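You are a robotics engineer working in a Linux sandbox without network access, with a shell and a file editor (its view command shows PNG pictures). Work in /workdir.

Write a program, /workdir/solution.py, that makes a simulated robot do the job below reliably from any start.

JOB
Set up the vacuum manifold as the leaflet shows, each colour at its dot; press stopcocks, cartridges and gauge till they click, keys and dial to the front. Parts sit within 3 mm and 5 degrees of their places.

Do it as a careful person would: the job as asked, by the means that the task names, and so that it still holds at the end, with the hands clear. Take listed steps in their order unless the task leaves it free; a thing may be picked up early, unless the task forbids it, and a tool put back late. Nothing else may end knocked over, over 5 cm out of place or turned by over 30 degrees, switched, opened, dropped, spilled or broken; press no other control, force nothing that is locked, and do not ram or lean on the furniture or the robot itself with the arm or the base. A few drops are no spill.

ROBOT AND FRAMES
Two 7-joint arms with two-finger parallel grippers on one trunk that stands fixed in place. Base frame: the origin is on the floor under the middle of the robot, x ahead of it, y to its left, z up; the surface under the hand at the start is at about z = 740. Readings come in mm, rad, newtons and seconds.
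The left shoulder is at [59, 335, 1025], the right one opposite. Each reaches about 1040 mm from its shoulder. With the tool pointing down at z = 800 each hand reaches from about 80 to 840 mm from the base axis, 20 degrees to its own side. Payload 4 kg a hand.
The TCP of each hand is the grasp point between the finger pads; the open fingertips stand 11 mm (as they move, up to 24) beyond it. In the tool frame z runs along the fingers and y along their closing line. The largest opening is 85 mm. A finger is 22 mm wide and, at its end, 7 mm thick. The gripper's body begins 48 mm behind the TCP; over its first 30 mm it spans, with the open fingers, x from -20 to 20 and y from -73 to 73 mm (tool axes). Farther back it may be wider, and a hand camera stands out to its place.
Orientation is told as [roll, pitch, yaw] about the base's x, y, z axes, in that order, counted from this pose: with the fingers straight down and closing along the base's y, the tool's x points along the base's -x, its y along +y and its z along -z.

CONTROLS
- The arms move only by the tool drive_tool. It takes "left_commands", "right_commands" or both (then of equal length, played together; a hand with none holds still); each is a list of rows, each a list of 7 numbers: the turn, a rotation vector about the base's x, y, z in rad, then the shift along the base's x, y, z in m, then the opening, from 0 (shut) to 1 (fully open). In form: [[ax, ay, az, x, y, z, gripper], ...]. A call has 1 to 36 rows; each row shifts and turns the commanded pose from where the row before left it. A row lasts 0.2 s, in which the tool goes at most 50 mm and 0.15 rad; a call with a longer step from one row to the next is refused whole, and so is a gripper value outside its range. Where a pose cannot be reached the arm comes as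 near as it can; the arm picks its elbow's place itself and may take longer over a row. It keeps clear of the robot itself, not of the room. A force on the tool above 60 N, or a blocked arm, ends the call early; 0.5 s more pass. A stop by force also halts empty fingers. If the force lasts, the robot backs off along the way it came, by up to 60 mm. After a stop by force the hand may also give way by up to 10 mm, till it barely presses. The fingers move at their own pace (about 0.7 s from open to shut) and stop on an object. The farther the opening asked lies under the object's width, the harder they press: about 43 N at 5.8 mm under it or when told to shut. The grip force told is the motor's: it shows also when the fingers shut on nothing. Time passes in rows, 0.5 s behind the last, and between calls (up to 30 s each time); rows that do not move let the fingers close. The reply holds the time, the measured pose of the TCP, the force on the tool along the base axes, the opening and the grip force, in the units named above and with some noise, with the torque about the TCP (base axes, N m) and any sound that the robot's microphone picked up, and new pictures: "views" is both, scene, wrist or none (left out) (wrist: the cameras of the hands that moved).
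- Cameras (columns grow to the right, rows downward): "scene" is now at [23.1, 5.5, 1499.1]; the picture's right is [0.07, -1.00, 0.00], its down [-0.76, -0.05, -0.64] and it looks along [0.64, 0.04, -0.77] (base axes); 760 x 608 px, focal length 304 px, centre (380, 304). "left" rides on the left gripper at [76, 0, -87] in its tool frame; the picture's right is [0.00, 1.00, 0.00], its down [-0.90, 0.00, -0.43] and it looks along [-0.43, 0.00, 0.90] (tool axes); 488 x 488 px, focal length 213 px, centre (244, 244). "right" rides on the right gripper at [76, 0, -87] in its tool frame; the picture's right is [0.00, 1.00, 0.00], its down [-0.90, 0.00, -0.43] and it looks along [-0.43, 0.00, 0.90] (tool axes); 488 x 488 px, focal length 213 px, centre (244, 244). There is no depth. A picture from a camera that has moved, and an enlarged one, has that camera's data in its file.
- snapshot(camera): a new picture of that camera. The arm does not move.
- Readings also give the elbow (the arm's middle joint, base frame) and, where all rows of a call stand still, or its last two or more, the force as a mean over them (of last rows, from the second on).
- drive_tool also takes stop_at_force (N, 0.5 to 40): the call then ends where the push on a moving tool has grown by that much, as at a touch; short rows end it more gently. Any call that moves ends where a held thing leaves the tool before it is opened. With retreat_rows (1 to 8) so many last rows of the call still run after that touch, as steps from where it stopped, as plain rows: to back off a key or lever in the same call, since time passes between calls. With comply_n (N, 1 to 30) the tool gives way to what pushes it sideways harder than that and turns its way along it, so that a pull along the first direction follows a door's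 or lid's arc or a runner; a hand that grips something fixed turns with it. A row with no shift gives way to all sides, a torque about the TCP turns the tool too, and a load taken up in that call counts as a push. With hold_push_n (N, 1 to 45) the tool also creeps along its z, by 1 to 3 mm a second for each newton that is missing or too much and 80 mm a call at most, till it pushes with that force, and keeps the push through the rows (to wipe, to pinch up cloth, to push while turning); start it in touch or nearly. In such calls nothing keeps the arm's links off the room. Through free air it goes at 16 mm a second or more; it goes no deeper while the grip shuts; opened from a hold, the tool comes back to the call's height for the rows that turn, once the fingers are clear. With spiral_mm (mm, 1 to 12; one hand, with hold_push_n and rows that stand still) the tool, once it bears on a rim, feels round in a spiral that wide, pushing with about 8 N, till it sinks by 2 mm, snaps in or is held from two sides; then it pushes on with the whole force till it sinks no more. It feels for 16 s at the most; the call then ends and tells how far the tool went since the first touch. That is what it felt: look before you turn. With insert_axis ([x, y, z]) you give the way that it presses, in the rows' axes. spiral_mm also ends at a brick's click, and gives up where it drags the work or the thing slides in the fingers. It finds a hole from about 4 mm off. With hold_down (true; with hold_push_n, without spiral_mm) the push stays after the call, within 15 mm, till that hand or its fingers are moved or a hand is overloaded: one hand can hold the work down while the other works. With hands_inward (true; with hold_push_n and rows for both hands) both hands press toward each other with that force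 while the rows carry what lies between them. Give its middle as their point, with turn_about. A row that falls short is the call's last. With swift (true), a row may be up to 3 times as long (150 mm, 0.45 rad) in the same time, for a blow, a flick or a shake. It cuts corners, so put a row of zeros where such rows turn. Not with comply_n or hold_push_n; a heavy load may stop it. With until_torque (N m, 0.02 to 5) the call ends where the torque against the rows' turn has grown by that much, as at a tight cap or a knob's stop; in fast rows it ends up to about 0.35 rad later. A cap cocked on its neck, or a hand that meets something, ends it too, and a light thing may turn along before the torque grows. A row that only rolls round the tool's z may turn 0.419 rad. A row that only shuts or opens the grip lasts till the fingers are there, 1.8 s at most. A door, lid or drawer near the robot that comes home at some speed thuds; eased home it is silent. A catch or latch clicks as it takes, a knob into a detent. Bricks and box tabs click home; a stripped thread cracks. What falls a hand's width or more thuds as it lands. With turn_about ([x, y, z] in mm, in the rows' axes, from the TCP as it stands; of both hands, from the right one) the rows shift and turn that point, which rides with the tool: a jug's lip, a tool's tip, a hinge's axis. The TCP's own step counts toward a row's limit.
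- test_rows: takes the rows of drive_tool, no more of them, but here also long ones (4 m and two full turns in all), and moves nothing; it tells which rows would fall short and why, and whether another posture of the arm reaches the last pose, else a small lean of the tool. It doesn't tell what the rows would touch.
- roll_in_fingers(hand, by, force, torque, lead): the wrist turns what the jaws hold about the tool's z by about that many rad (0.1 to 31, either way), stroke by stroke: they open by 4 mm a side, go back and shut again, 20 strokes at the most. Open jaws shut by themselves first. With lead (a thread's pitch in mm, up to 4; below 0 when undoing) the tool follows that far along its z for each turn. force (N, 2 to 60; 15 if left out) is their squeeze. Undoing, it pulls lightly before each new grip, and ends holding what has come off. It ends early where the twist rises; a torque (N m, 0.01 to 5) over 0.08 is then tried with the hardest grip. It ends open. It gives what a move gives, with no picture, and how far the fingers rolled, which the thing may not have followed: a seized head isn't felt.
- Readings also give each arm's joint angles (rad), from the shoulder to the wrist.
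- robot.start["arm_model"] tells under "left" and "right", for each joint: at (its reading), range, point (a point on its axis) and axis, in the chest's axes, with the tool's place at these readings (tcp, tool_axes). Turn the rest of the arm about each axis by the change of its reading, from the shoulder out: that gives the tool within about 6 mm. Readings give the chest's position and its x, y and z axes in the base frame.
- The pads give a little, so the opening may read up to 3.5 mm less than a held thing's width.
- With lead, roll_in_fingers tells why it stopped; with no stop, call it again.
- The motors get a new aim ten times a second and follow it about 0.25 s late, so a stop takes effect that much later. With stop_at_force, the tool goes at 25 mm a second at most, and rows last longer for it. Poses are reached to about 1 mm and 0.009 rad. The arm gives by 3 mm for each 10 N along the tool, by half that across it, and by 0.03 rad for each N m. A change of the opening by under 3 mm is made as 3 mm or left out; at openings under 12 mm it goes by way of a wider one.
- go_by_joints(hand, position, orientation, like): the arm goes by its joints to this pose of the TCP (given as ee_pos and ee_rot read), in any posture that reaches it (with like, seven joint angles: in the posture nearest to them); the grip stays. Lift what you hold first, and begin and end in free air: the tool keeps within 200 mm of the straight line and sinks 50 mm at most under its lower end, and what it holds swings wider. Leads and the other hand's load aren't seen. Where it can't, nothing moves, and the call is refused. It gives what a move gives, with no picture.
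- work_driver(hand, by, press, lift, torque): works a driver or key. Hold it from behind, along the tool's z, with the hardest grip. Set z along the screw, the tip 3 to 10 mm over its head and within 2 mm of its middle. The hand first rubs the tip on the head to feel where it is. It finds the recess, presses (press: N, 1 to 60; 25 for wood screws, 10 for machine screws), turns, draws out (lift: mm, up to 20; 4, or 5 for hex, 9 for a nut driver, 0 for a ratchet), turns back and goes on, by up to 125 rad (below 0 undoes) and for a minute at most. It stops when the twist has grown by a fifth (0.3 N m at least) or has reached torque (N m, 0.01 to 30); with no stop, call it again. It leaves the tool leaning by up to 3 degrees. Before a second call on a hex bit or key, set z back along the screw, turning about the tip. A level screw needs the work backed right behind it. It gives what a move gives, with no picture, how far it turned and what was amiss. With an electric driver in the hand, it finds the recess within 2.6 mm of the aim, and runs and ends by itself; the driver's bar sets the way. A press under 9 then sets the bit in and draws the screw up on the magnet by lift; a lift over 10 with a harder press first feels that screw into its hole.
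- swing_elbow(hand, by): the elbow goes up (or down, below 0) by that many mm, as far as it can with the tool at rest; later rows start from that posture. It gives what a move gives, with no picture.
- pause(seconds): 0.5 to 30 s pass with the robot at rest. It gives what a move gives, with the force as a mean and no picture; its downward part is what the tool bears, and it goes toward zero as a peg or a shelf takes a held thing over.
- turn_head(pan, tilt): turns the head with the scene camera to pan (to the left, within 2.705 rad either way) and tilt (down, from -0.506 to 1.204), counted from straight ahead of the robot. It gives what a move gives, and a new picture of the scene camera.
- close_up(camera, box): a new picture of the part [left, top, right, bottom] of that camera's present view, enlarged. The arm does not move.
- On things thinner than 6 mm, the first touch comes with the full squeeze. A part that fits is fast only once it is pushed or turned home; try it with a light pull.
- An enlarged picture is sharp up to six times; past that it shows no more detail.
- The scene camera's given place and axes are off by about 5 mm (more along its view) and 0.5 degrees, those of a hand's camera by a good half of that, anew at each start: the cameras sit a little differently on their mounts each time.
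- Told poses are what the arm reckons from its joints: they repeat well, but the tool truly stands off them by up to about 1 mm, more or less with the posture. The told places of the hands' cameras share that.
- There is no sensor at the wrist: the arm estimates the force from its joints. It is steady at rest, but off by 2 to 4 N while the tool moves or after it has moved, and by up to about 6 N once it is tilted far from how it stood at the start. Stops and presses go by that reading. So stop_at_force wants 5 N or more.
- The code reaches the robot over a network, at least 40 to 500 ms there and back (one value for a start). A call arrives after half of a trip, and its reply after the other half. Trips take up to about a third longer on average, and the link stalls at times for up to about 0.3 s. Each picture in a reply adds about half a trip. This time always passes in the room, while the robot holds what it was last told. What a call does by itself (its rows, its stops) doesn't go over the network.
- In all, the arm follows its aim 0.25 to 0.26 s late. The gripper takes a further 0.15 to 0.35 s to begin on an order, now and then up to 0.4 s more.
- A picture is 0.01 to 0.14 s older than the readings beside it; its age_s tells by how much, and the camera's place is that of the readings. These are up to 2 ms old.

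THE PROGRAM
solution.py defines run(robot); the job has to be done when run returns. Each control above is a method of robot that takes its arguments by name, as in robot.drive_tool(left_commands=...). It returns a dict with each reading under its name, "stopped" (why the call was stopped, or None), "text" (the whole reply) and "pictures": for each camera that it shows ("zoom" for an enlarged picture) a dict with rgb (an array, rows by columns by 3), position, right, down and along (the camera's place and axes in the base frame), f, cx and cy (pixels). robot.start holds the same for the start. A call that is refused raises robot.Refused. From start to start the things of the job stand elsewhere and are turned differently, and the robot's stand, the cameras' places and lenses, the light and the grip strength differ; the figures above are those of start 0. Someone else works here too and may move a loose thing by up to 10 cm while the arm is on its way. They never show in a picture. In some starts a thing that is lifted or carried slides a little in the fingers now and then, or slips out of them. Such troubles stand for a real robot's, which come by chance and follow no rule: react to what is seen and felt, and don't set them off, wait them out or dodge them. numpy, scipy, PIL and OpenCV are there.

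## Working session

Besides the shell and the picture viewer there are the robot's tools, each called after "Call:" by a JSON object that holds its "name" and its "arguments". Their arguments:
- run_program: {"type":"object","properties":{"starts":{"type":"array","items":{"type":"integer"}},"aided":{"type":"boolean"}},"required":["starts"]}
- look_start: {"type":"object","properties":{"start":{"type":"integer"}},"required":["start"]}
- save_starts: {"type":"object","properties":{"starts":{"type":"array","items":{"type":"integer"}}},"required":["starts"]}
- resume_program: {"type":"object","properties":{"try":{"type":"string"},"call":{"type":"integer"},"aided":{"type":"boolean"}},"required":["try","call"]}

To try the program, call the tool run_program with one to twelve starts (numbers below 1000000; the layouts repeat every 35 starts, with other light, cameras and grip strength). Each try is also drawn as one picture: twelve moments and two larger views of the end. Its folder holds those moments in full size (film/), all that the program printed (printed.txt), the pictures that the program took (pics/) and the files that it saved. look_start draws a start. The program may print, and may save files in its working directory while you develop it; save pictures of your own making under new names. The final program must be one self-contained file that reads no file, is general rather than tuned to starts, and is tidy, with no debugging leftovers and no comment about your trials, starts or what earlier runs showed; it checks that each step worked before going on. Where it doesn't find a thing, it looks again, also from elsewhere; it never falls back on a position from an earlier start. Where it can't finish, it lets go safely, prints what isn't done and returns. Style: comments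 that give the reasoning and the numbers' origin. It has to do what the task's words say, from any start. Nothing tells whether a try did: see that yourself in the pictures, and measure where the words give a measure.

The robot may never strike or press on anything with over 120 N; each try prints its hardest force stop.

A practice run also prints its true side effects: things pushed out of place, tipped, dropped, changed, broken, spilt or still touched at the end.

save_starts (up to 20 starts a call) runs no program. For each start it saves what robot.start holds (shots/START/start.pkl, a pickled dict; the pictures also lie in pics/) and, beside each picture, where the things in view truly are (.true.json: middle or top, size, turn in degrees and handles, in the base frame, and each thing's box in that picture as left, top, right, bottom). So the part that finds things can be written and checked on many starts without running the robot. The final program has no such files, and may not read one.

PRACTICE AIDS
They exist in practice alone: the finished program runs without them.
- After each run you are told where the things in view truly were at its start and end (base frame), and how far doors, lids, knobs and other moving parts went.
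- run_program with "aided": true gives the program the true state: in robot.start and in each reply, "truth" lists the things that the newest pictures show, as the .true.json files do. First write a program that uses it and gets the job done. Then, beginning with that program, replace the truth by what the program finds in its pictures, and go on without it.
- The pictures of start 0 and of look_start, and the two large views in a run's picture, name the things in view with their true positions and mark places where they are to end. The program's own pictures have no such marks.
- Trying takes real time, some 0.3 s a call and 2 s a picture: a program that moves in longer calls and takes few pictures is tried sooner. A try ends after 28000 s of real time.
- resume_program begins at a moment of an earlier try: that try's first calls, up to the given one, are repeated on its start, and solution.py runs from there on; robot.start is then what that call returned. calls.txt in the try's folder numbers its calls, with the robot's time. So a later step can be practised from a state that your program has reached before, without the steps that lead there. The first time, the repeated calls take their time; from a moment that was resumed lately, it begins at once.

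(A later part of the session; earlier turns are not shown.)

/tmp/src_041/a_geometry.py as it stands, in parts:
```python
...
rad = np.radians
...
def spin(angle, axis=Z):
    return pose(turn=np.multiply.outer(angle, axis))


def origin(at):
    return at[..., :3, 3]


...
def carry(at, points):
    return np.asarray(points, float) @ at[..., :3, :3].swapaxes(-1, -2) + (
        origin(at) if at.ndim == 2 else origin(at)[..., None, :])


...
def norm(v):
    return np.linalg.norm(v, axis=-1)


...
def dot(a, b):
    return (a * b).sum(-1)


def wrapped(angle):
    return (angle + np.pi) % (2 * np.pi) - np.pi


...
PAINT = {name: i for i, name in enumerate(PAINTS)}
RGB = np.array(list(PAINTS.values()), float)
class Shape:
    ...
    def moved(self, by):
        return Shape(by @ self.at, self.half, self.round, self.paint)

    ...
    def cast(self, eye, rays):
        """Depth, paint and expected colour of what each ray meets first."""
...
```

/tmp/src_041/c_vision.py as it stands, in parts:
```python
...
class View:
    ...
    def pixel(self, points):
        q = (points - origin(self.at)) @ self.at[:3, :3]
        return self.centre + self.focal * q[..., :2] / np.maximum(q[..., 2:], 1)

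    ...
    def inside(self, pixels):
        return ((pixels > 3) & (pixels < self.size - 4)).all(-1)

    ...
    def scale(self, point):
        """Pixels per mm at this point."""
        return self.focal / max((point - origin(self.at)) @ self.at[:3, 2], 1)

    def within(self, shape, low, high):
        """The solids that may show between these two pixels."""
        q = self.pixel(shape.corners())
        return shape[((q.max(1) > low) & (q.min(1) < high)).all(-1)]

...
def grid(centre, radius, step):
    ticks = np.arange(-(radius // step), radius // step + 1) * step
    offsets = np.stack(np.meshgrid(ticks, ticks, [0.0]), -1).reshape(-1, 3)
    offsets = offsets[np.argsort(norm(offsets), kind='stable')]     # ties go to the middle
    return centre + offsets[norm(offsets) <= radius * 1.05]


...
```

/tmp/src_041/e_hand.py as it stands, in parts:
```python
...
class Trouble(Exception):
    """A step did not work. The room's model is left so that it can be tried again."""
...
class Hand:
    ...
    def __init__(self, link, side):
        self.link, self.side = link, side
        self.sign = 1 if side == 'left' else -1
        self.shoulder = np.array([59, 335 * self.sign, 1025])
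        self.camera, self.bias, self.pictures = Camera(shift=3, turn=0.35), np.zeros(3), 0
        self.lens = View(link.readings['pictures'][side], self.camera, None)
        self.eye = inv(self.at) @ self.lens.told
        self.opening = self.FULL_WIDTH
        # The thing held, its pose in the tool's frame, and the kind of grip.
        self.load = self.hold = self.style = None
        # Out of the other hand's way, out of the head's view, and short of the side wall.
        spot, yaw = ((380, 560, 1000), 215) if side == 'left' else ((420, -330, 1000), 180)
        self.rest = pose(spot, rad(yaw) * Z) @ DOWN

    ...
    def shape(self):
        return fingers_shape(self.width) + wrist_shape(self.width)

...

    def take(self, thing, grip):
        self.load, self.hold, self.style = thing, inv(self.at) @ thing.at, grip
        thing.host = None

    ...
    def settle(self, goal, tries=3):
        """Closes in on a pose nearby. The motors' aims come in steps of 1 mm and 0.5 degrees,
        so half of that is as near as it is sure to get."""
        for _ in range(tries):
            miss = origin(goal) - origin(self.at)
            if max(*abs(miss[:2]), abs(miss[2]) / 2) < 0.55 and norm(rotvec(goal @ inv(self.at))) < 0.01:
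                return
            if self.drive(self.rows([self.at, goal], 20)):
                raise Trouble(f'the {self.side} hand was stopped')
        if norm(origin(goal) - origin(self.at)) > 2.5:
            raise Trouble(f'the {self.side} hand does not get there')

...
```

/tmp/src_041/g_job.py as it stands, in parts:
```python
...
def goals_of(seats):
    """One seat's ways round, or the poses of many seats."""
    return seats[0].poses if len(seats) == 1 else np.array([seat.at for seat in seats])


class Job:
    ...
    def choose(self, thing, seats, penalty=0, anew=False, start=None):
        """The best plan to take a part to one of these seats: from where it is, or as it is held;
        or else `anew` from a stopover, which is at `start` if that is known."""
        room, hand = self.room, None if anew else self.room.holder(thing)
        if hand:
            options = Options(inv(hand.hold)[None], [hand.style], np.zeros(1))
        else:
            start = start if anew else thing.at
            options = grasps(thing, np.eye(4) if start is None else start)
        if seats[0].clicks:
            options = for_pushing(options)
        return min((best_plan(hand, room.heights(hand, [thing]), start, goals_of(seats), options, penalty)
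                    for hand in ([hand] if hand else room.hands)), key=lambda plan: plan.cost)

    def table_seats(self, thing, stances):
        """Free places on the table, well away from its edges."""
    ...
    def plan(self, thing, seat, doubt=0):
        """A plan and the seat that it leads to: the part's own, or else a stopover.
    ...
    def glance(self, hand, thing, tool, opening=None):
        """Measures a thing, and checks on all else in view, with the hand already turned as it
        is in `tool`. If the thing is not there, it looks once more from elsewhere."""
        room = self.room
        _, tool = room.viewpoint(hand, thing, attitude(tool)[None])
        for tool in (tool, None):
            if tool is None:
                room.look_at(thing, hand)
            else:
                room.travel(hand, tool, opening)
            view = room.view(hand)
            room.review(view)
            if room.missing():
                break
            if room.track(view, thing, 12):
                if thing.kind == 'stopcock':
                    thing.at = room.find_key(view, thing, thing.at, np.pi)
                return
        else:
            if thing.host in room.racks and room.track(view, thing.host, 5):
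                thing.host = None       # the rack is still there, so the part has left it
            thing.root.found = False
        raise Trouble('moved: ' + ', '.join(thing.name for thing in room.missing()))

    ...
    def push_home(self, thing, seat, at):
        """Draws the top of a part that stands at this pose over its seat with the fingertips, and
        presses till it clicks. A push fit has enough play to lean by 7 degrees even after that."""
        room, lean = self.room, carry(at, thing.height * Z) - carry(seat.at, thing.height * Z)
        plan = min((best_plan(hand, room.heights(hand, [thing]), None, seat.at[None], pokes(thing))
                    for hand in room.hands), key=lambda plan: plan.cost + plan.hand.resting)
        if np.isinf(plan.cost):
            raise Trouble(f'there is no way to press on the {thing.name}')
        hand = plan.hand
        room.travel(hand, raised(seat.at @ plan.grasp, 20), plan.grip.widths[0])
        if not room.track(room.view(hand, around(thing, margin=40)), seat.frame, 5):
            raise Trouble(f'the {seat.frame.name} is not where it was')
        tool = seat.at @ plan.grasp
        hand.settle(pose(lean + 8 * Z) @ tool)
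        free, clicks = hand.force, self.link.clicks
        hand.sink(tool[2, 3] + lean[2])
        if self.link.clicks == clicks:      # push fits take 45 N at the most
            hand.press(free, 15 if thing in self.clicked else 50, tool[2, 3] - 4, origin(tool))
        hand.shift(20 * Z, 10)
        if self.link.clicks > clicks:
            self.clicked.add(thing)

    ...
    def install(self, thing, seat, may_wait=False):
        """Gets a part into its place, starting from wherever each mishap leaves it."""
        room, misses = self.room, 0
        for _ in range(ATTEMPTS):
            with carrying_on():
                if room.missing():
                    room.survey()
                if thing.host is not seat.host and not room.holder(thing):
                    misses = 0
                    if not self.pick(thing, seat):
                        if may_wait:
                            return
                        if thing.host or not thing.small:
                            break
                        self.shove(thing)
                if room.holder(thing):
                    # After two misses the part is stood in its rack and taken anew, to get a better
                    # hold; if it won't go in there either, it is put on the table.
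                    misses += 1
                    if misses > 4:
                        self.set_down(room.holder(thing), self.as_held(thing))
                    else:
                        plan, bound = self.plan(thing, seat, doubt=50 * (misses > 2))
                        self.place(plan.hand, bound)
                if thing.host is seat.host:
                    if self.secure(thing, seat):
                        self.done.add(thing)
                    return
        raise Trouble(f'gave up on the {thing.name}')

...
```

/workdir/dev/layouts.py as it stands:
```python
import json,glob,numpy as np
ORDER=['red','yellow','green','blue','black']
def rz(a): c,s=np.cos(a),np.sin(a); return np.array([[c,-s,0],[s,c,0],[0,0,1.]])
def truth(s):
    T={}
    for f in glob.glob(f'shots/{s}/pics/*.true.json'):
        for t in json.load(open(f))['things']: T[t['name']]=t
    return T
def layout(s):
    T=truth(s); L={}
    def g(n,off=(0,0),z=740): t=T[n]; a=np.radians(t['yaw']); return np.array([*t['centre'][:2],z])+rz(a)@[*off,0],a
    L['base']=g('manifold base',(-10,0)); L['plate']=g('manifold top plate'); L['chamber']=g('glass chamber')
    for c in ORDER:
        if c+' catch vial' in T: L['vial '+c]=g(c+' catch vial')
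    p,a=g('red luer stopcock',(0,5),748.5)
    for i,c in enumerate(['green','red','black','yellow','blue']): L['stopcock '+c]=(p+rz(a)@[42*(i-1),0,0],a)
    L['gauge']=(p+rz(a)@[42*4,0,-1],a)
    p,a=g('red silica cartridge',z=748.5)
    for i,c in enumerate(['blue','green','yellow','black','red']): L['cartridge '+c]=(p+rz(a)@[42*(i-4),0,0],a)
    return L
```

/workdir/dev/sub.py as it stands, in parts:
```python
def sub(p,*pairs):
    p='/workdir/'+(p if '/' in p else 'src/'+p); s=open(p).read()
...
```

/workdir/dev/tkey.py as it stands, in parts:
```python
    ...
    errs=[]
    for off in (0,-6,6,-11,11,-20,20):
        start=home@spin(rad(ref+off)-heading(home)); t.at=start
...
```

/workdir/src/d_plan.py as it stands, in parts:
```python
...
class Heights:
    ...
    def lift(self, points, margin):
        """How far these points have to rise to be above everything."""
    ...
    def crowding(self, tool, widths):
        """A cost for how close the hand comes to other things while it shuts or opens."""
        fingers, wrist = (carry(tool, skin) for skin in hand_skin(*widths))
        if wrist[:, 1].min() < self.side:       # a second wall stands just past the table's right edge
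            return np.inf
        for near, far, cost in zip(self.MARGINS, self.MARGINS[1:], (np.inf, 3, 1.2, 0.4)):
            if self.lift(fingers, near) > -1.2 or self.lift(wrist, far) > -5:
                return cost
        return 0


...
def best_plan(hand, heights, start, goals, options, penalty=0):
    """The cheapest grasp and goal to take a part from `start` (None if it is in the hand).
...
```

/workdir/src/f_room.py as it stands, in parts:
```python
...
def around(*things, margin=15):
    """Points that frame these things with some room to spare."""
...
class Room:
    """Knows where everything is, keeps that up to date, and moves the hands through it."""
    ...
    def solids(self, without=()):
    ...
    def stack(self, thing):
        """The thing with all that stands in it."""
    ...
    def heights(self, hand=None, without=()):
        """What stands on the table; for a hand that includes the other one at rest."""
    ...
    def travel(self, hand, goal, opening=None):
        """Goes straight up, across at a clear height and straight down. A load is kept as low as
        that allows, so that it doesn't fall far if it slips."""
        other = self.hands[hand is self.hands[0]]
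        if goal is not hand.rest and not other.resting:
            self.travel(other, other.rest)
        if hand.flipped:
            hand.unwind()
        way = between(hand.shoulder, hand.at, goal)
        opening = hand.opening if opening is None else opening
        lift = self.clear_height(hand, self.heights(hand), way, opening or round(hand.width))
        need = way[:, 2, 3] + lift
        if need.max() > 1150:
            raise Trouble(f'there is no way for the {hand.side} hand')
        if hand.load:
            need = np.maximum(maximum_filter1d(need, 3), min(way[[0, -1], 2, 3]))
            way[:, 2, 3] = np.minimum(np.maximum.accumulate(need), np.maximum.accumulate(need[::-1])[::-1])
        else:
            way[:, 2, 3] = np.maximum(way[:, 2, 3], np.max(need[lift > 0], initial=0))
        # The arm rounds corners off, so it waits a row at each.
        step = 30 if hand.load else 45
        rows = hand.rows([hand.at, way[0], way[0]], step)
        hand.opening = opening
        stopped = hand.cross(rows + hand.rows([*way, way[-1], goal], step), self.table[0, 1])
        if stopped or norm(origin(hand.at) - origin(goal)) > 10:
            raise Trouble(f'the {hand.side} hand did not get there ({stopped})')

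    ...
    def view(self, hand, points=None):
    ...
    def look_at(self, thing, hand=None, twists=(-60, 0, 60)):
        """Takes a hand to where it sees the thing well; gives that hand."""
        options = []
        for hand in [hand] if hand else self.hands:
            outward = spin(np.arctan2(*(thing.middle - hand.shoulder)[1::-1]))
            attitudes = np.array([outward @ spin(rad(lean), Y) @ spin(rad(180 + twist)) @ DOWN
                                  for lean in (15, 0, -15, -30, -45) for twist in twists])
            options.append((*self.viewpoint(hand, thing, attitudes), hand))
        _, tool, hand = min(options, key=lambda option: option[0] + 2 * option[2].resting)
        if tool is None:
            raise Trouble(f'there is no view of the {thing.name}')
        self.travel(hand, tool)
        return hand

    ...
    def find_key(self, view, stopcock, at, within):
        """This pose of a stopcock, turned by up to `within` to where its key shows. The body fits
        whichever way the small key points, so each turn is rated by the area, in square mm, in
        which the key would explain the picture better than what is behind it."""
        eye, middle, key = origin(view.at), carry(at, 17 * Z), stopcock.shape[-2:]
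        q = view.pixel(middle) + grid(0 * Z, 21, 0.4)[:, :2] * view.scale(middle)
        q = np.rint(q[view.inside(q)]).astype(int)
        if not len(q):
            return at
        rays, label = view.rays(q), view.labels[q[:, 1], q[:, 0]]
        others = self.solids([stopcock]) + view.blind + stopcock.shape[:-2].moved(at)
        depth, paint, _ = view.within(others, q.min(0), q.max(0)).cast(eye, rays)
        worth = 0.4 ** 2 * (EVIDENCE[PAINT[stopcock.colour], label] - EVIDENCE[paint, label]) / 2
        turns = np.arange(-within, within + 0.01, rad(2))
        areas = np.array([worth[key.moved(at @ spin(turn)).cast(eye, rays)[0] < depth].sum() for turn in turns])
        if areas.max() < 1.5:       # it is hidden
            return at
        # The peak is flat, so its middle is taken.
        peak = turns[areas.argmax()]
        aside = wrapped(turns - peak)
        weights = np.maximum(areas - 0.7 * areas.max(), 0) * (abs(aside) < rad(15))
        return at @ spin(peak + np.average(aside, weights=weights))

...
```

View /tmp/m.png

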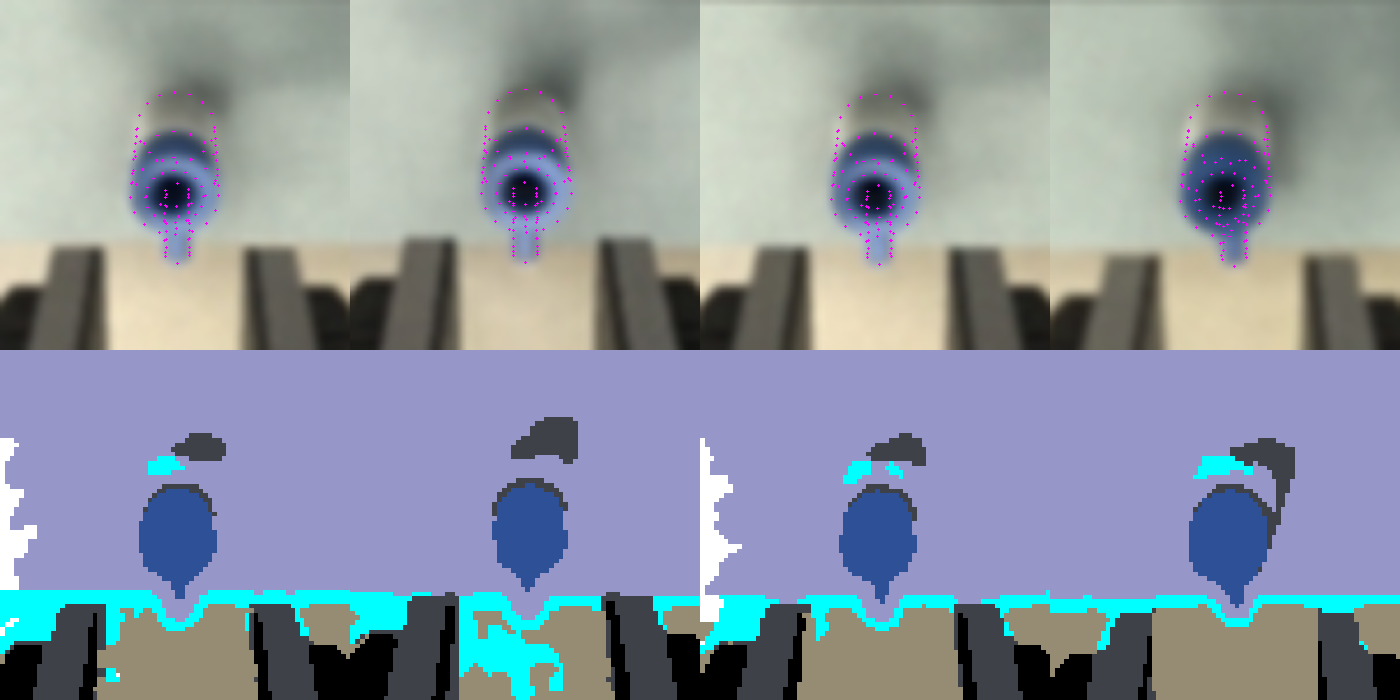

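```bash
cd /workdir; cat > /tmp/p1.py <<'E'
import os
W,TH=float(os.environ.get('W',0.5)),float(os.environ.get('TH',0.25))
def tone(rgb):
    r, g, b = np.moveaxis(np.log(rgb + 8), -1, 0)
    return np.stack([r - g, b - g, W * g], -1)
def find_key(self, view, stopcock, at, within):
    eye, middle, key = origin(view.at), carry(at, 17 * Z), stopcock.shape[-2:]
    q = view.pixel(middle) + grid(0 * Z, 21, 0.4)[:, :2] * view.scale(middle)
    q = np.rint(q[view.inside(q)]).astype(int)
    rays = view.rays(q)
    others = self.solids([stopcock]) + view.blind + stopcock.shape[:-2].moved(at)
    depth, paint, behind = view.within(others, q.min(0), q.max(0)).cast(eye, rays)
    way = tone(RGB[PAINT[stopcock.colour]]) - tone(behind)
    share = dot(tone(view.rgb[q[:, 1], q[:, 0]]) - tone(behind), way) / np.maximum(dot(way, way), 0.01)
    worth = 0.16 * np.clip(share / TH - 1, -1, 1) * (norm(way) > 0.25)
    turns = np.arange(-within, within + 0.01, rad(2))
    areas = np.array([worth[key.moved(at @ spin(turn)).cast(eye, rays)[0] < depth].sum() for turn in turns])
    self.info = areas.max()
    if areas.max() < 1.5: return at
    aside = wrapped(turns - turns[areas.argmax()])
    weights = np.maximum(areas - 0.7 * areas.max(), 0) * (abs(aside) < rad(15))
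    return at @ spin(turns[areas.argmax()] + np.average(aside, weights=weights))
Room.find_key = find_key
E
sed -i 's/^out=\[\]/out=[]\nif len(sys.argv)>1: exec(open(sys.argv[1]).read())/' /tmp/k3.py
sed -i 's/for off in (0,-6,6,-11,11,-20,20)/for off in (0,-11,20)/' dev/tkey.py
(python3 /tmp/k3.py /tmp/p1.py > /tmp/o1 &
python3 dev/tkey.py /tmp/p1.py | cut -c1-70 | sed 's/behind//' | paste - - - > /tmp/o2; wait); cat /tmp/o1 /tmp/o2
```

```text
glance [0, 0, 0, 0, -1, 0, 1, 1, 0, 1, -2, 1, 0, 1, 0, 1, 0, 0, 2, 1, -1, 0, -1, 1, 3, -1, 1, 0, -1, 0, 0, -1, 0, -1, -1, 1, 57, 0, -1, -1, -1, 0, 0, -1, -1, 0, 0, 0, -1, 0, 0, 0, 1, 0, 1, 0] 0.5
[('041_start4', 401, 'blue stopcock', np.float64(57.0))]
check [0, -1, -1, 0, 0, 0, 0, -1, 1, 1, 1, 0, 2, 1, 0, 1, 0, 1, 0, 1, 0, 0, 0, 0, 1, 0, 0, 0, 0, 0, -1, -2, -1, -1, -1, 0] 0
[]
040 3 219 red s   33 T [0 0 0] 5.7 	040 3 243 green   32 T [1 1 1] 2.9 	040 3 276 yello   33 T [  0 -11  20] 0.4 !
040 3 304 black   32   [1 1 1] 5.8 	040 3 333 blue     7 T [  0 -11  20] 0.0 !	040 3 355 blue    33 T [-1  0 -1] 8.4 
040 7 228 red s   19 T [-1 -1 -1] 18.4 	040 7 254 green   25 T [-1  0 -1] 11.0 	040 7 278 yello   32 T [1 0 1] 7.4 
040 7 300 yello  -32 T [1 1 1] 64.2 	040 7 330 black  -38   [-1 -1 -1] 74.4 	040 7 355 blue     1 T [  0 -11  20] 1.3 !
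040 7 375 blue   -31 T [1 1 1] 61.1 	040 8 226 red s   32 T [1 1 1] 9.4 	040 8 253 green   32 T [1 1 1] 8.4 
040 8 283 yello   32 T [1 1 1] 7.1 	040 8 311 black   32   [0 0 0] 9.6 	040 8 343 blue     0 T [  0 -11  20] 0.0 !
040 8 379 blue    32 T [0 0 0] 10.2 	041 10 234 red s   32 T [0 0 0] 3.9 	041 10 270 green   31 T [1 0 1] 1.5 
041 10 297 yello   24 T [  0 -11  20] -0.4 !	041 10 342 black   31   [0 0 0] 5.3 	041 10 373 blue    -0 T [6 6 6] 108.6 !
041 10 396 blue    31 T [1 1 1] 7.2 	041 2 247 red s  -56 T [-1 -2 -1] 79.2 	041 2 273 green   24 T [-1 -1 -1] 14.4 
041 2 300 yello  -55 T [0 0 0] 80.4 	041 2 333 black  -56   [-3 -2 -3] 86.8 	041 2 363 blue     7 T [  0 -11  20] -0.2 !
041 2 384 blue   -25 T [ 0 -1  0] 63.9 	041 2 408 blue   -25 T [2 1 2] 58.4 	041 3 251 red s   32 T [-1 -1 -1] 6.0 
041 3 274 green   33 T [1 2 1] 3.8 	041 3 279 green   31 T [2 2 2] 2.6 	041 3 326 yello   32 T [  0 -11  20] 0.0 !
041 3 353 black   33   [0 0 0] 5.9 	041 3 385 blue     7 T [  0 -11  20] 0.0 !	041 3 408 blue    32 T [0 0 0] 7.8 
041 4 257 red s   32 T [-1 -1 -1] 3.9 	041 4 286 green   33 T [0 0 0] 2.9 	041 4 321 yello   25 T [  0 -11  20] -0.1 !
041 4 358 black   26   [0 0 0] 9.2 	041 4 390 blue     6 T [  0 -11  20] 0.3 !	041 4 417 blue    33 T [0 0 0] 6.1 
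041 6 218 red s   32 T [1 1 1] 8.1 	041 6 248 green   31 T [1 1 1] 6.3 	041 6 275 yello   31 T [0 0 0] 5.0 
041 6 297 yello   31 T [ 0 -1  0] 1.7 	041 6 331 black   24   [0 0 0] 11.6 	041 6 363 blue     6 T [  0 -11  20] -0.5 !
041 6 389 blue    32 T [1 0 1] 9.5 	038 17 220 red s   25 T [0 0 0] 15.5 	038 17 247 green   32 T [0 0 0] 8.7 
038 17 293 yello   32 T [0 0 0] 6.5 	038 17 319 black   25   [0 0 0] 17.0 	038 17 343 blue    -1 T [4 4 4] 5.1 !
038 17 365 blue   -32 T [0 0 0] 65.2 	038 7 226 red s   19 T [-1  0 -1] 16.7 	038 7 257 green   25 T [0 0 0] 11.6 
038 7 290 yello   31 T [0 0 0] 4.8 	038 7 312 yello  -31 T [1 1 1] 64.1 	038 7 337 black  -38   [-3 -3 -2] 78.0 
038 7 362 blue     2 T [1 3 1] 2.8 	038 7 380 blue   -31 T [0 0 0] 66.9 	038 9 262 red s   24 T [0 0 0] 9.9 
038 9 294 green   23 T [-1 -1 -1] 5.9 	038 9 321 yello   32 T [1 1 1] 2.6 	038 9 344 yello   23 T [  0 -11  20] 0.0 !
038 9 375 black   24   [0 0 0] 15.0 	038 9 403 blue    -1 T [2 2 2] 9.0 	038 9 426 blue    24 T [0 0 0] 11.8 
bad 30		
```

```bash
cd /workdir; python3 - <<'E'
exec(open('/workdir/dev/sub.py').read())
sub('f_room.py',"""        if areas.max() < 1.5:       # it is hidden
            return at
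""","""        if areas.max() < 1.5:       # it is hidden, so it gets the least turn that would hide it
            return at @ spin(turns[(areas - 20 * abs(turns)).argmax()])
""")
sub('g_job.py',"""                    thing.at = room.find_key(view, thing, thing.at, np.pi)
""","""                    thing.at = room.find_key(room.view(hand, around(thing)), thing, thing.at, np.pi)
""")
# 2. crowding / shy hands
sub('d_plan.py',"""        if wrist[:, 1].min() < self.side:       # a second wall stands just past the table's right edge
            return np.inf
""","""        # A second wall stands just past the table's right edge. And on its way the hand can't climb
        # over something as tall as the other arm, so it needs more room beside that.
        if wrist[:, 1].min() < self.side or self.lift(wrist, 25) > 150:
            return np.inf
""")
E
python3 dev/tkey.py | grep '!'; dev/sum.sh 041_start5 | tail -40
```

```text
040 3 333 blue  behind   7 T [ 0  1 20] 0 !
040 7 355 blue  behind   1 T [ 0  1 20] 0 !
040 8 343 blue  behind   0 T [ 6  7 20] 0 !
041 10 373 blue  behind  -0 T [6 6 6] 0 !
041 2 363 blue  behind   7 T [  0 -11   0] 0 !
041 3 385 blue  behind   7 T [ 0 -3 20] 0 !
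041 4 390 blue  behind   6 T [ 0 -5 20] 0 !
041 6 363 blue  behind   6 T [  0 -11   4] 0 !
038 17 343 blue  behind  -1 T [5 4 5] 0 !
038 7 362 blue  behind   2 T [ 0  1 20] 0 !
--- /workdir/runs/041_start5
 1 468:== install red stopcock
14 477:>>> there is no way for the left hand
 1 595:>>> gave up on the red stopcock
 1 598:>>> not done: red stopcock, yellow stopcock, green stopcock, blue stopcock, black stopcock, gauge, red cartridge, yellow cartr
```

```bash
cd /workdir; cat dev/tfall.py | head -40; cat dev/tplan.py | head -50
```

```text
import sys; sys.path.insert(0,'/workdir/dev')
from lib import *
import time
CASES=[('027',311,314,317,'yellow stopcock',(586,-142,761)),('028',317,320,323,'yellow stopcock',(613,-195,750)),('029',634,637,641,'red cartridge',(390,523,749)),('030',279,282,285,'red stopcock',(470,95,745))]
def found(run,o,a,b,name,true):
    ov,room=saved(run,o); t=room.by[name]; t.found=False; t.host=None; t.at=pose(np.array(true)+(60,-50,80))
    views=[saved(run,n)[0] for n in (a,b)]
    it=iter(views[::-1] if 'r' in sys.argv else views); room.look_at=lambda *a,**k: None; room.view=lambda *a: next(it)
    t0=time.time(); room.find_fallen(ov,t)
    print(run,name,t.found,(t.middle-true).round(1),'tilt',np.degrees(tilt(t.at)).round(1),f'{time.time()-t0:.0f}s')
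    return room,t,views
if __name__=='__main__':
    _s,_f=search,fit
    import lib
    def s2(view,labels,thing,st,pl,step):
        r=_s(view,labels,thing,st,pl,step); print('  search',len(st),len(pl),round(r[0],2),origin(r[1]).round(),np.degrees(tilt(r[1])).round()); return r
    def f2(views,loose,others,spans,*a,**k):
        r=_f(views,loose,others,spans,*a,**k)
        if spans in ([30],(6,4,3)):
            for t in r: print('     fit',round(r[t],2),t.middle.round(1),np.degrees(tilt(t.at)).round())
        return r
    if 'v' in sys.argv: lib.search,lib.fit=s2,f2
    ims=[]
    for c in CASES:
        room,t,views=found(*c); ims+=[drawn(v,[t]) for v in views]
    sheet(ims,4)
from lib import *
from layouts import layout
import time,pickle
class Rb: Refused=Exception; start=pickle.load(open('/workdir/shots/0/start.pkl','rb'))
def world(s):
    job=Job(Rb); room=job.room; L=layout(s); by={t.name:t for t in room.things}
    for k,(p,a) in L.items():
        t=by[' '.join(k.split()[::-1])]; t.at=pose(p,a*Z); t.found=True
    by['gauge'].at=by['gauge'].at@pose((2,0,0))
    room.racks[0].at=by['green stopcock'].at@pose((100.2,0,-8.5)); room.racks[1].at=by['yellow cartridge'].at@pose((0,0,-8.5))
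    for r in room.racks: r.found=True
    for t in room.things:
        if t.kind in PUSH_FITS: t.host=room.racks[t.kind=='cartridge']; t.home=Seat(t.host,inv(t.host.at)@t.at,24)
    room.leaflet.at=pose((max(p[0] for k,(p,a) in L.items() if abs(p[1])<200)+45,50,740),-np.pi/2*Z); room.leaflet.found=True
    room.table=np.array([((270,153,264,260,274,220,225,235,175,280,180,165,180,175,206,175,185,180,275,185)[s],(-585,-539,-582,-501,-494,-625,-530,-605,-485,-595,-520,-501,-530,-525,-500,-590,-575,-595,-485,-495)[s]),(960,750.)])
    return job
def play(job,upto=None):
    room=job.room; out=[]
    for step in job.steps:
        t1=time.time(); seq=job.sequence({t:s for t,s in step.items() if t.found})
        if len(seq)>1: out.append(f'[{time.time()-t1:.0f}s '+''.join('rygbk'[COLOURS.index(t.colour)] for t in seq)+']')
        for t in seq:
            if t.kind==upto: return out
            for k in range(4):
                p,seat=job.plan(t,step[t])
                if np.isinf(p.cost): out.append(t.name+' NONE'); t.at,t.host=step[t].at,step[t].host; break
                out.append(f'{t.kind[:2] if t.kind in ("chamber",) else t.kind[0]}{p.hand.side[0].upper()}{p.cost:.0f}/{np.degrees(tilt(p.grasp@DOWN)):.0f}'+('' if p.grip is GRIPS[t.kind][0] else '*' if p.grip.firm else '!')+('' if seat is step[t] else '>'))
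                t.at,t.host=(seat.poses[p.goal] if seat is step[t] else seat.at),seat.host
                if t.kind=='chamber' and seat.host: t.at=seat.at
                if seat is step[t]: break
            job.done.add(t)
    return out
if __name__=='__main__':
  for s in map(int,sys.argv[1:]):
    t0=time.time(); print(s,' '.join(play(world(s))),f'{time.time()-t0:.0f}s',flush=True)
```

```bash
cd /workdir; python3 - <<'E'
exec(open('/workdir/dev/sub.py').read())
sub('e_hand.py',"""        self.opening = self.FULL_WIDTH
        # The thing""","""        self.opening = self.FULL_WIDTH
        self.handicap = 0       # a cost on its use, which grows each time that it fails to get somewhere
        # The thing""",
"""    def take(self, thing, grip):""","""    def fail(self, why):
        self.handicap += 3
        raise Trouble(f'the {self.side} hand {why}')

    def take(self, thing, grip):""",
"raise Trouble(f'the {self.side} hand was stopped')","self.fail('was stopped')",
"raise Trouble(f'the {self.side} hand does not get there')","self.fail('does not get there')")
sub('f_room.py',"raise Trouble(f'there is no way for the {hand.side} hand')","hand.fail('has no way to go')",
"raise Trouble(f'the {hand.side} hand did not get there ({stopped})')","hand.fail(f'did not get there ({stopped})')",
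"key=lambda option: option[0] + 2 * option[2].resting)","key=lambda o: o[0] + 2 * o[2].resting + o[2].handicap)")
sub('g_job.py',"""        return min((best_plan(hand, room.heights(hand, [thing]), start, goals_of(seats), options, penalty)
                    for hand in ([hand] if hand else room.hands)), key=lambda plan: plan.cost)
""","""        return min((best_plan(hand, room.heights(hand, [thing]), start, goals_of(seats), options, penalty)
                    for hand in ([hand] if hand else room.hands)),
                   key=lambda plan: plan.cost + plan.hand.handicap)
""","key=lambda plan: plan.cost + plan.hand.resting)","key=lambda plan: plan.cost + plan.hand.resting + plan.hand.handicap)",
"""        room, misses = self.room, 0
""","""        room, misses = self.room, 0
        for hand in room.hands:
            hand.handicap = 0
""")
E
cd dev; (python3 tplan.py 0 1 2 3 4 5 6 7 8 9 > /tmp/o1 & python3 tplan.py 10 11 12 13 14 15 16 17 18 19 > /tmp/o2; wait); cat /tmp/o1 /tmp/o2; cd ..; python3 dev/tfall.py; dev/build.sh dev/debug.py
```

```text
027 yellow stopcock True [ 0.5 -2.1  0.1] tilt 91.9 5s
028 yellow stopcock True [1.4 0.9 0.6] tilt 89.6 5s
029 red cartridge True [ 0.5 -0.3  0.2] tilt 87.2 3s
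030 red stopcock True [ 0.9 -1.1  0.3] tilt 89.9 5s
2240 solution.pyTraceback (most recent call last):
  File "/workdir/dev/tplan.py", line 35, in <module>
    t0=time.time(); print(s,' '.join(play(world(s))),f'{time.time()-t0:.0f}s',flush=True)
                                          ~~~~~^^^
  File "/workdir/dev/tplan.py", line 6, in world
    job=Job(Rb); room=job.room; L=layout(s); by={t.name:t for t in room.things}
                                  ~~~~~~^^^
  File "/workdir/dev/layouts.py", line 12, in layout
    L['base']=g('manifold base',(-10,0)); L['plate']=g('manifold top plate'); L['chamber']=g('glass chamber')
              ~^^^^^^^^^^^^^^^^^^^^^^^^^
  File "/workdir/dev/layouts.py", line 11, in g
    def g(n,off=(0,0),z=740): t=T[n]; a=np.radians(t['yaw']); return np.array([*t['centre'][:2],z])+rz(a)@[*off,0],a
                                ~^^^
KeyError: 'manifold base'
Traceback (most recent call last):
  File "/workdir/dev/tplan.py", line 35, in <module>
    t0=time.time(); print(s,' '.join(play(world(s))),f'{time.time()-t0:.0f}s',flush=True)
                                          ~~~~~^^^
  File "/workdir/dev/tplan.py", line 6, in world
    job=Job(Rb); room=job.room; L=layout(s); by={t.name:t for t in room.things}
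                                  ~~~~~~^^^
  File "/workdir/dev/layouts.py", line 12, in layout
    L['base']=g('manifold base',(-10,0)); L['plate']=g('manifold top plate'); L['chamber']=g('glass chamber')
              ~^^^^^^^^^^^^^^^^^^^^^^^^^
  File "/workdir/dev/layouts.py", line 11, in g
    def g(n,off=(0,0),z=740): t=T[n]; a=np.radians(t['yaw']); return np.array([*t['centre'][:2],z])+rz(a)@[*off,0],a
                                ~^^^
KeyError: 'manifold base'
```

```bash
cd /workdir; cat dev/layouts.py; ls shots | tr '\n' ' '; ls runs | tail -20; df -h /workdir | tail -1
```

```text
import json,glob,numpy as np
ORDER=['red','yellow','green','blue','black']
def rz(a): c,s=np.cos(a),np.sin(a); return np.array([[c,-s,0],[s,c,0],[0,0,1.]])
def truth(s):
    T={}
    for f in glob.glob(f'shots/{s}/pics/*.true.json'):
        for t in json.load(open(f))['things']: T[t['name']]=t
    return T
def layout(s):
    T=truth(s); L={}
    def g(n,off=(0,0),z=740): t=T[n]; a=np.radians(t['yaw']); return np.array([*t['centre'][:2],z])+rz(a)@[*off,0],a
    L['base']=g('manifold base',(-10,0)); L['plate']=g('manifold top plate'); L['chamber']=g('glass chamber')
    for c in ORDER:
        if c+' catch vial' in T: L['vial '+c]=g(c+' catch vial')
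    p,a=g('red luer stopcock',(0,5),748.5)
    for i,c in enumerate(['green','red','black','yellow','blue']): L['stopcock '+c]=(p+rz(a)@[42*(i-1),0,0],a)
    L['gauge']=(p+rz(a)@[42*4,0,-1],a)
    p,a=g('red silica cartridge',z=748.5)
    for i,c in enumerate(['blue','green','yellow','black','red']): L['cartridge '+c]=(p+rz(a)@[42*(i-4),0,0],a)
    return L
0 1 10 11 12 13 14 15 16 17 18 19 2 3 4 5 6 7 8 9 033_start1
034_start1
035_start1
036_start7
037_start7
038_start17
038_start3
038_start7
038_start9
039_start7
040_start3
040_start4
040_start7
040_start8
041_start10
041_start2
041_start3
041_start4
041_start5
041_start6
/dev/vda        252G  3.8G   78G   5% /
```

```bash
cd /workdir; (python3 dev/tplan.py 0 1 2 3 4 5 6 7 8 9 > /tmp/o1 & python3 dev/tplan.py 10 11 12 13 14 15 16 17 18 19 > /tmp/o2; wait); cat /tmp/o1 /tmp/o2
```

```text
0 [7s krgyb] vL1/30 vR1/15 vR2/38 vL4/23 vL1/8 chL0/0 pL2/15 [6s rgykb] sL1/8 sL0/8 sL5/30 sL1/15 sR8/0!> sL3/8 gR0/8 [16s rygbk] cR1/30 cR5/0!> cR1/30 cR2/30 cR1/30 cR12/0! 33s
1 [7s rykbg] vL0/15 vL2/30 vL0/0 vR0/0 vL0/0 chL0/0 pL2/8 [6s rgykb] sR2/0 sR1/8 sR6/8 sR2/0 sR10/38!> sL3/0 gR1/23 [15s rkybg] cR1/30 cR2/30 cR1/30 cR3/30 cR11/0! 31s
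2 [7s krygb] vL2/38 vR2/30 vL0/8 vL1/8 vL1/30 chL0/8 pL1/15 [6s rgykb] sL1/23 sL0/8 sL5/30 sL1/30 sR8/0!> sR3/8 gR0/15 [15s rkygb] cR1/30 cR3/30 cR1/30 cR2/30 cR12/23! 31s
3 [7s rgykb] vL1/23 vR3/30 vL3/30 vL0/0 vL1/30 chL0/0 pL0/0 [6s rgykb] sL0/8 sL0/8 sL3/8 sL0/8 sR8/0!> sL3/8 gL1/23 [13s kbgyr] cL13/38! cL3/30 cL3/30 cL2/30 cL3/45 29s
4 [7s rgykb] vR6/37 vL1/30 vL2/30 vL1/23 vL0/0 chL0/0 pL2/0 [5s rgykb] sL0/8 sL0/8 sL4/8 sL0/8 sR8/0!> sL3/8 gR2/30 [13s kbgyr] cL6/45* cL3/30 cL3/30 cL2/30 cL3/38 27s
5 [8s yrkbg] vL0/0 vL1/8 vL0/8 vL0/0 vL3/30 chL0/0 pL0/0 [7s rgykb] sR8/0!> sR4/8 sL0/8 sR6/8 sR1/0 sR8/0!> sL3/8 gR0/15 [14s rygbk] cR1/30 cL6/45* cR2/30 cR1/30 cL7/45* 31s
6 [7s gyrkb] vR2/23 vL0/0 vL0/0 vL1/8 vL1/8 chL0/0 pL0/8 [7s rgykb] sL0/8 sL0/8 sR7/0!> sL3/8 sL0/8 sR8/0!> sL3/8 gR1/23 [14s kbgyr] cR12/15! cL3/30 cL3/30 cL3/38 cL4/45 30s
7 [8s yrkbg] vL2/30 vR2/30 vL1/8 vL0/8 vR2/30 chL0/0 pL5/23* [7s rgykb] sL1/15 sL1/8 sR7/0!> sR3/0 sR3/8 sR8/0!> sR3/0 gR0/15 [16s kbgyr] cR11/0! cR1/30 cR1/30 cR1/30 cR2/30 34s
8 [8s yrgkb] vL0/8 vL2/23 vL0/0 vR1/23 vL1/15 chL0/8 pL1/0 [7s rgykb] sL1/8 sL0/8 sL4/8 sL0/8 sR9/0!> sL3/0 gR1/15 [17s kbgyr] cL7/45* cR2/30 cL2/30 cL1/30 cL2/30 34s
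9 [7s rygkb] vL2/38 vR2/38 vL0/0 vL1/15 vL1/15 chL0/0 pL8/45* [7s rgykb] sL2/8 sL0/8 sR7/8> sL3/8 sR1/8 sR8/0!> sL3/8 gR1/15 [15s kbgyr] cR12/23! cL3/30 cL3/30 cL3/45 cL5/53 31s
10 [7s yrbgk] vL1/30 vL0/8 vR1/15 vL3/15 vL0/0 chL0/15 pL1/15 [7s rgykb] sL0/8 sL0/8 sR8/8!> sL3/8 sL0/8 sR10/38!> sL3/8 gR3/8 [16s kbgyr] cR12/23! cL4/30 cL3/30 cL2/30 cL2/30 33s
11 [7s brygk] vL1/15 vL2/30 vL0/0 vL1/7 vL0/0 chL0/0 pL0/8 [6s rygbk] sL1/8 sL2/8 sL2/8 sR7/8!> sL1/8 sL1/8 gR2/30 [13s bgykr] cL1/30 cL1/30 cL1/30 cR6/45* cL2/38 28s
12 [7s yrkbg] vL0/8 vL0/0 vL0/8 vL0/8 vR2/30 chL0/8 pL0/0 [6s rgykb] sL0/8 sL0/8 sL4/8 sL0/8 sR8/0!> sR3/0 gR0/15 [17s rkygb] cR1/30 cR2/30 cR1/30 cR2/30 cR12/0! 33s
13 [9s grykb] vR1/23 vL0/8 vL0/0 vL0/7 vL0/8 chL0/8 pL0/8 [7s rgykb] sL0/8 sL0/8 sL4/8 sL2/0 sR8/0!> sR3/0 gR0/15 [14s kbgyr] cR11/0! cR1/30 cR1/30 cL2/30 cL3/38 31s
14 [8s grkyb] vR1/15 vL1/30 vL0/8 vL2/23 vL1/30 chL0/0 pL0/0 [6s rgykb] sL0/8 sL0/8 sL3/8 sL0/8 sR8/0!> sL3/0 gR1/15 [17s kbgyr] cL8/45* cL1/30 cL2/30 cL2/30 cL4/30 33s
15 [9s rygkb] vR0/8 vL1/30 vR0/0 vR2/15 vR0/0 chL0/8 pL0/15 [6s rgykb] sR1/8 sR0/8 sR4/8 sR1/8 sR8/0!> sR3/8 gR1/15 [17s rkbyg] cR1/30 cR2/30 cR2/30 cR3/30 cR12/8! 36s
16 [7s yrbgk] vL0/0 vL0/0 vL0/8 vL0/0 vL0/0 chL0/8 pL1/8 [6s rgykb] sL0/8 sL0/8 sL4/8 sL0/8 sR8/0!> sR3/0 gR0/15 [14s kbgyr] cL8/45* cR3/30 cR3/30 cR2/30 cR2/30 29s
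17 [8s rgykb] vL0/0 vR1/30 vL0/0 vL1/30 vL0/0 chR0/15 pL4/0* [6s rgykb] sL0/8 sL0/8 sR6/0 sL1/8 sR8/0!> sR3/0 gR0/15 [15s kbgyr] cR11/0! cL1/30 cR1/30 cR1/30 cR2/30 31s
18 [8s rygkb] vL0/0 vL0/8 vL0/0 vL2/38 vL0/0 chL0/0 pL5/15* [6s rgykb] sL1/8 sL0/8 sL5/15 sL1/15 sR8/0!> sL3/8 gR1/30 [14s kbgyr] cL7/53 cL3/30 cL3/30 cL3/45 cL4/53 30s
19 [8s rgykb] vL1/30 vL0/8 vL1/8 vL0/15 vL0/8 chL0/8 pL0/8 [7s rgykb] sL1/15 sL1/15 sL4/23 sL1/23 sR8/0!> sL3/8 gL1/30 [14s kbgyr] cR12/30! cL1/30 cR1/30 cR1/30 cR1/30 31s
```

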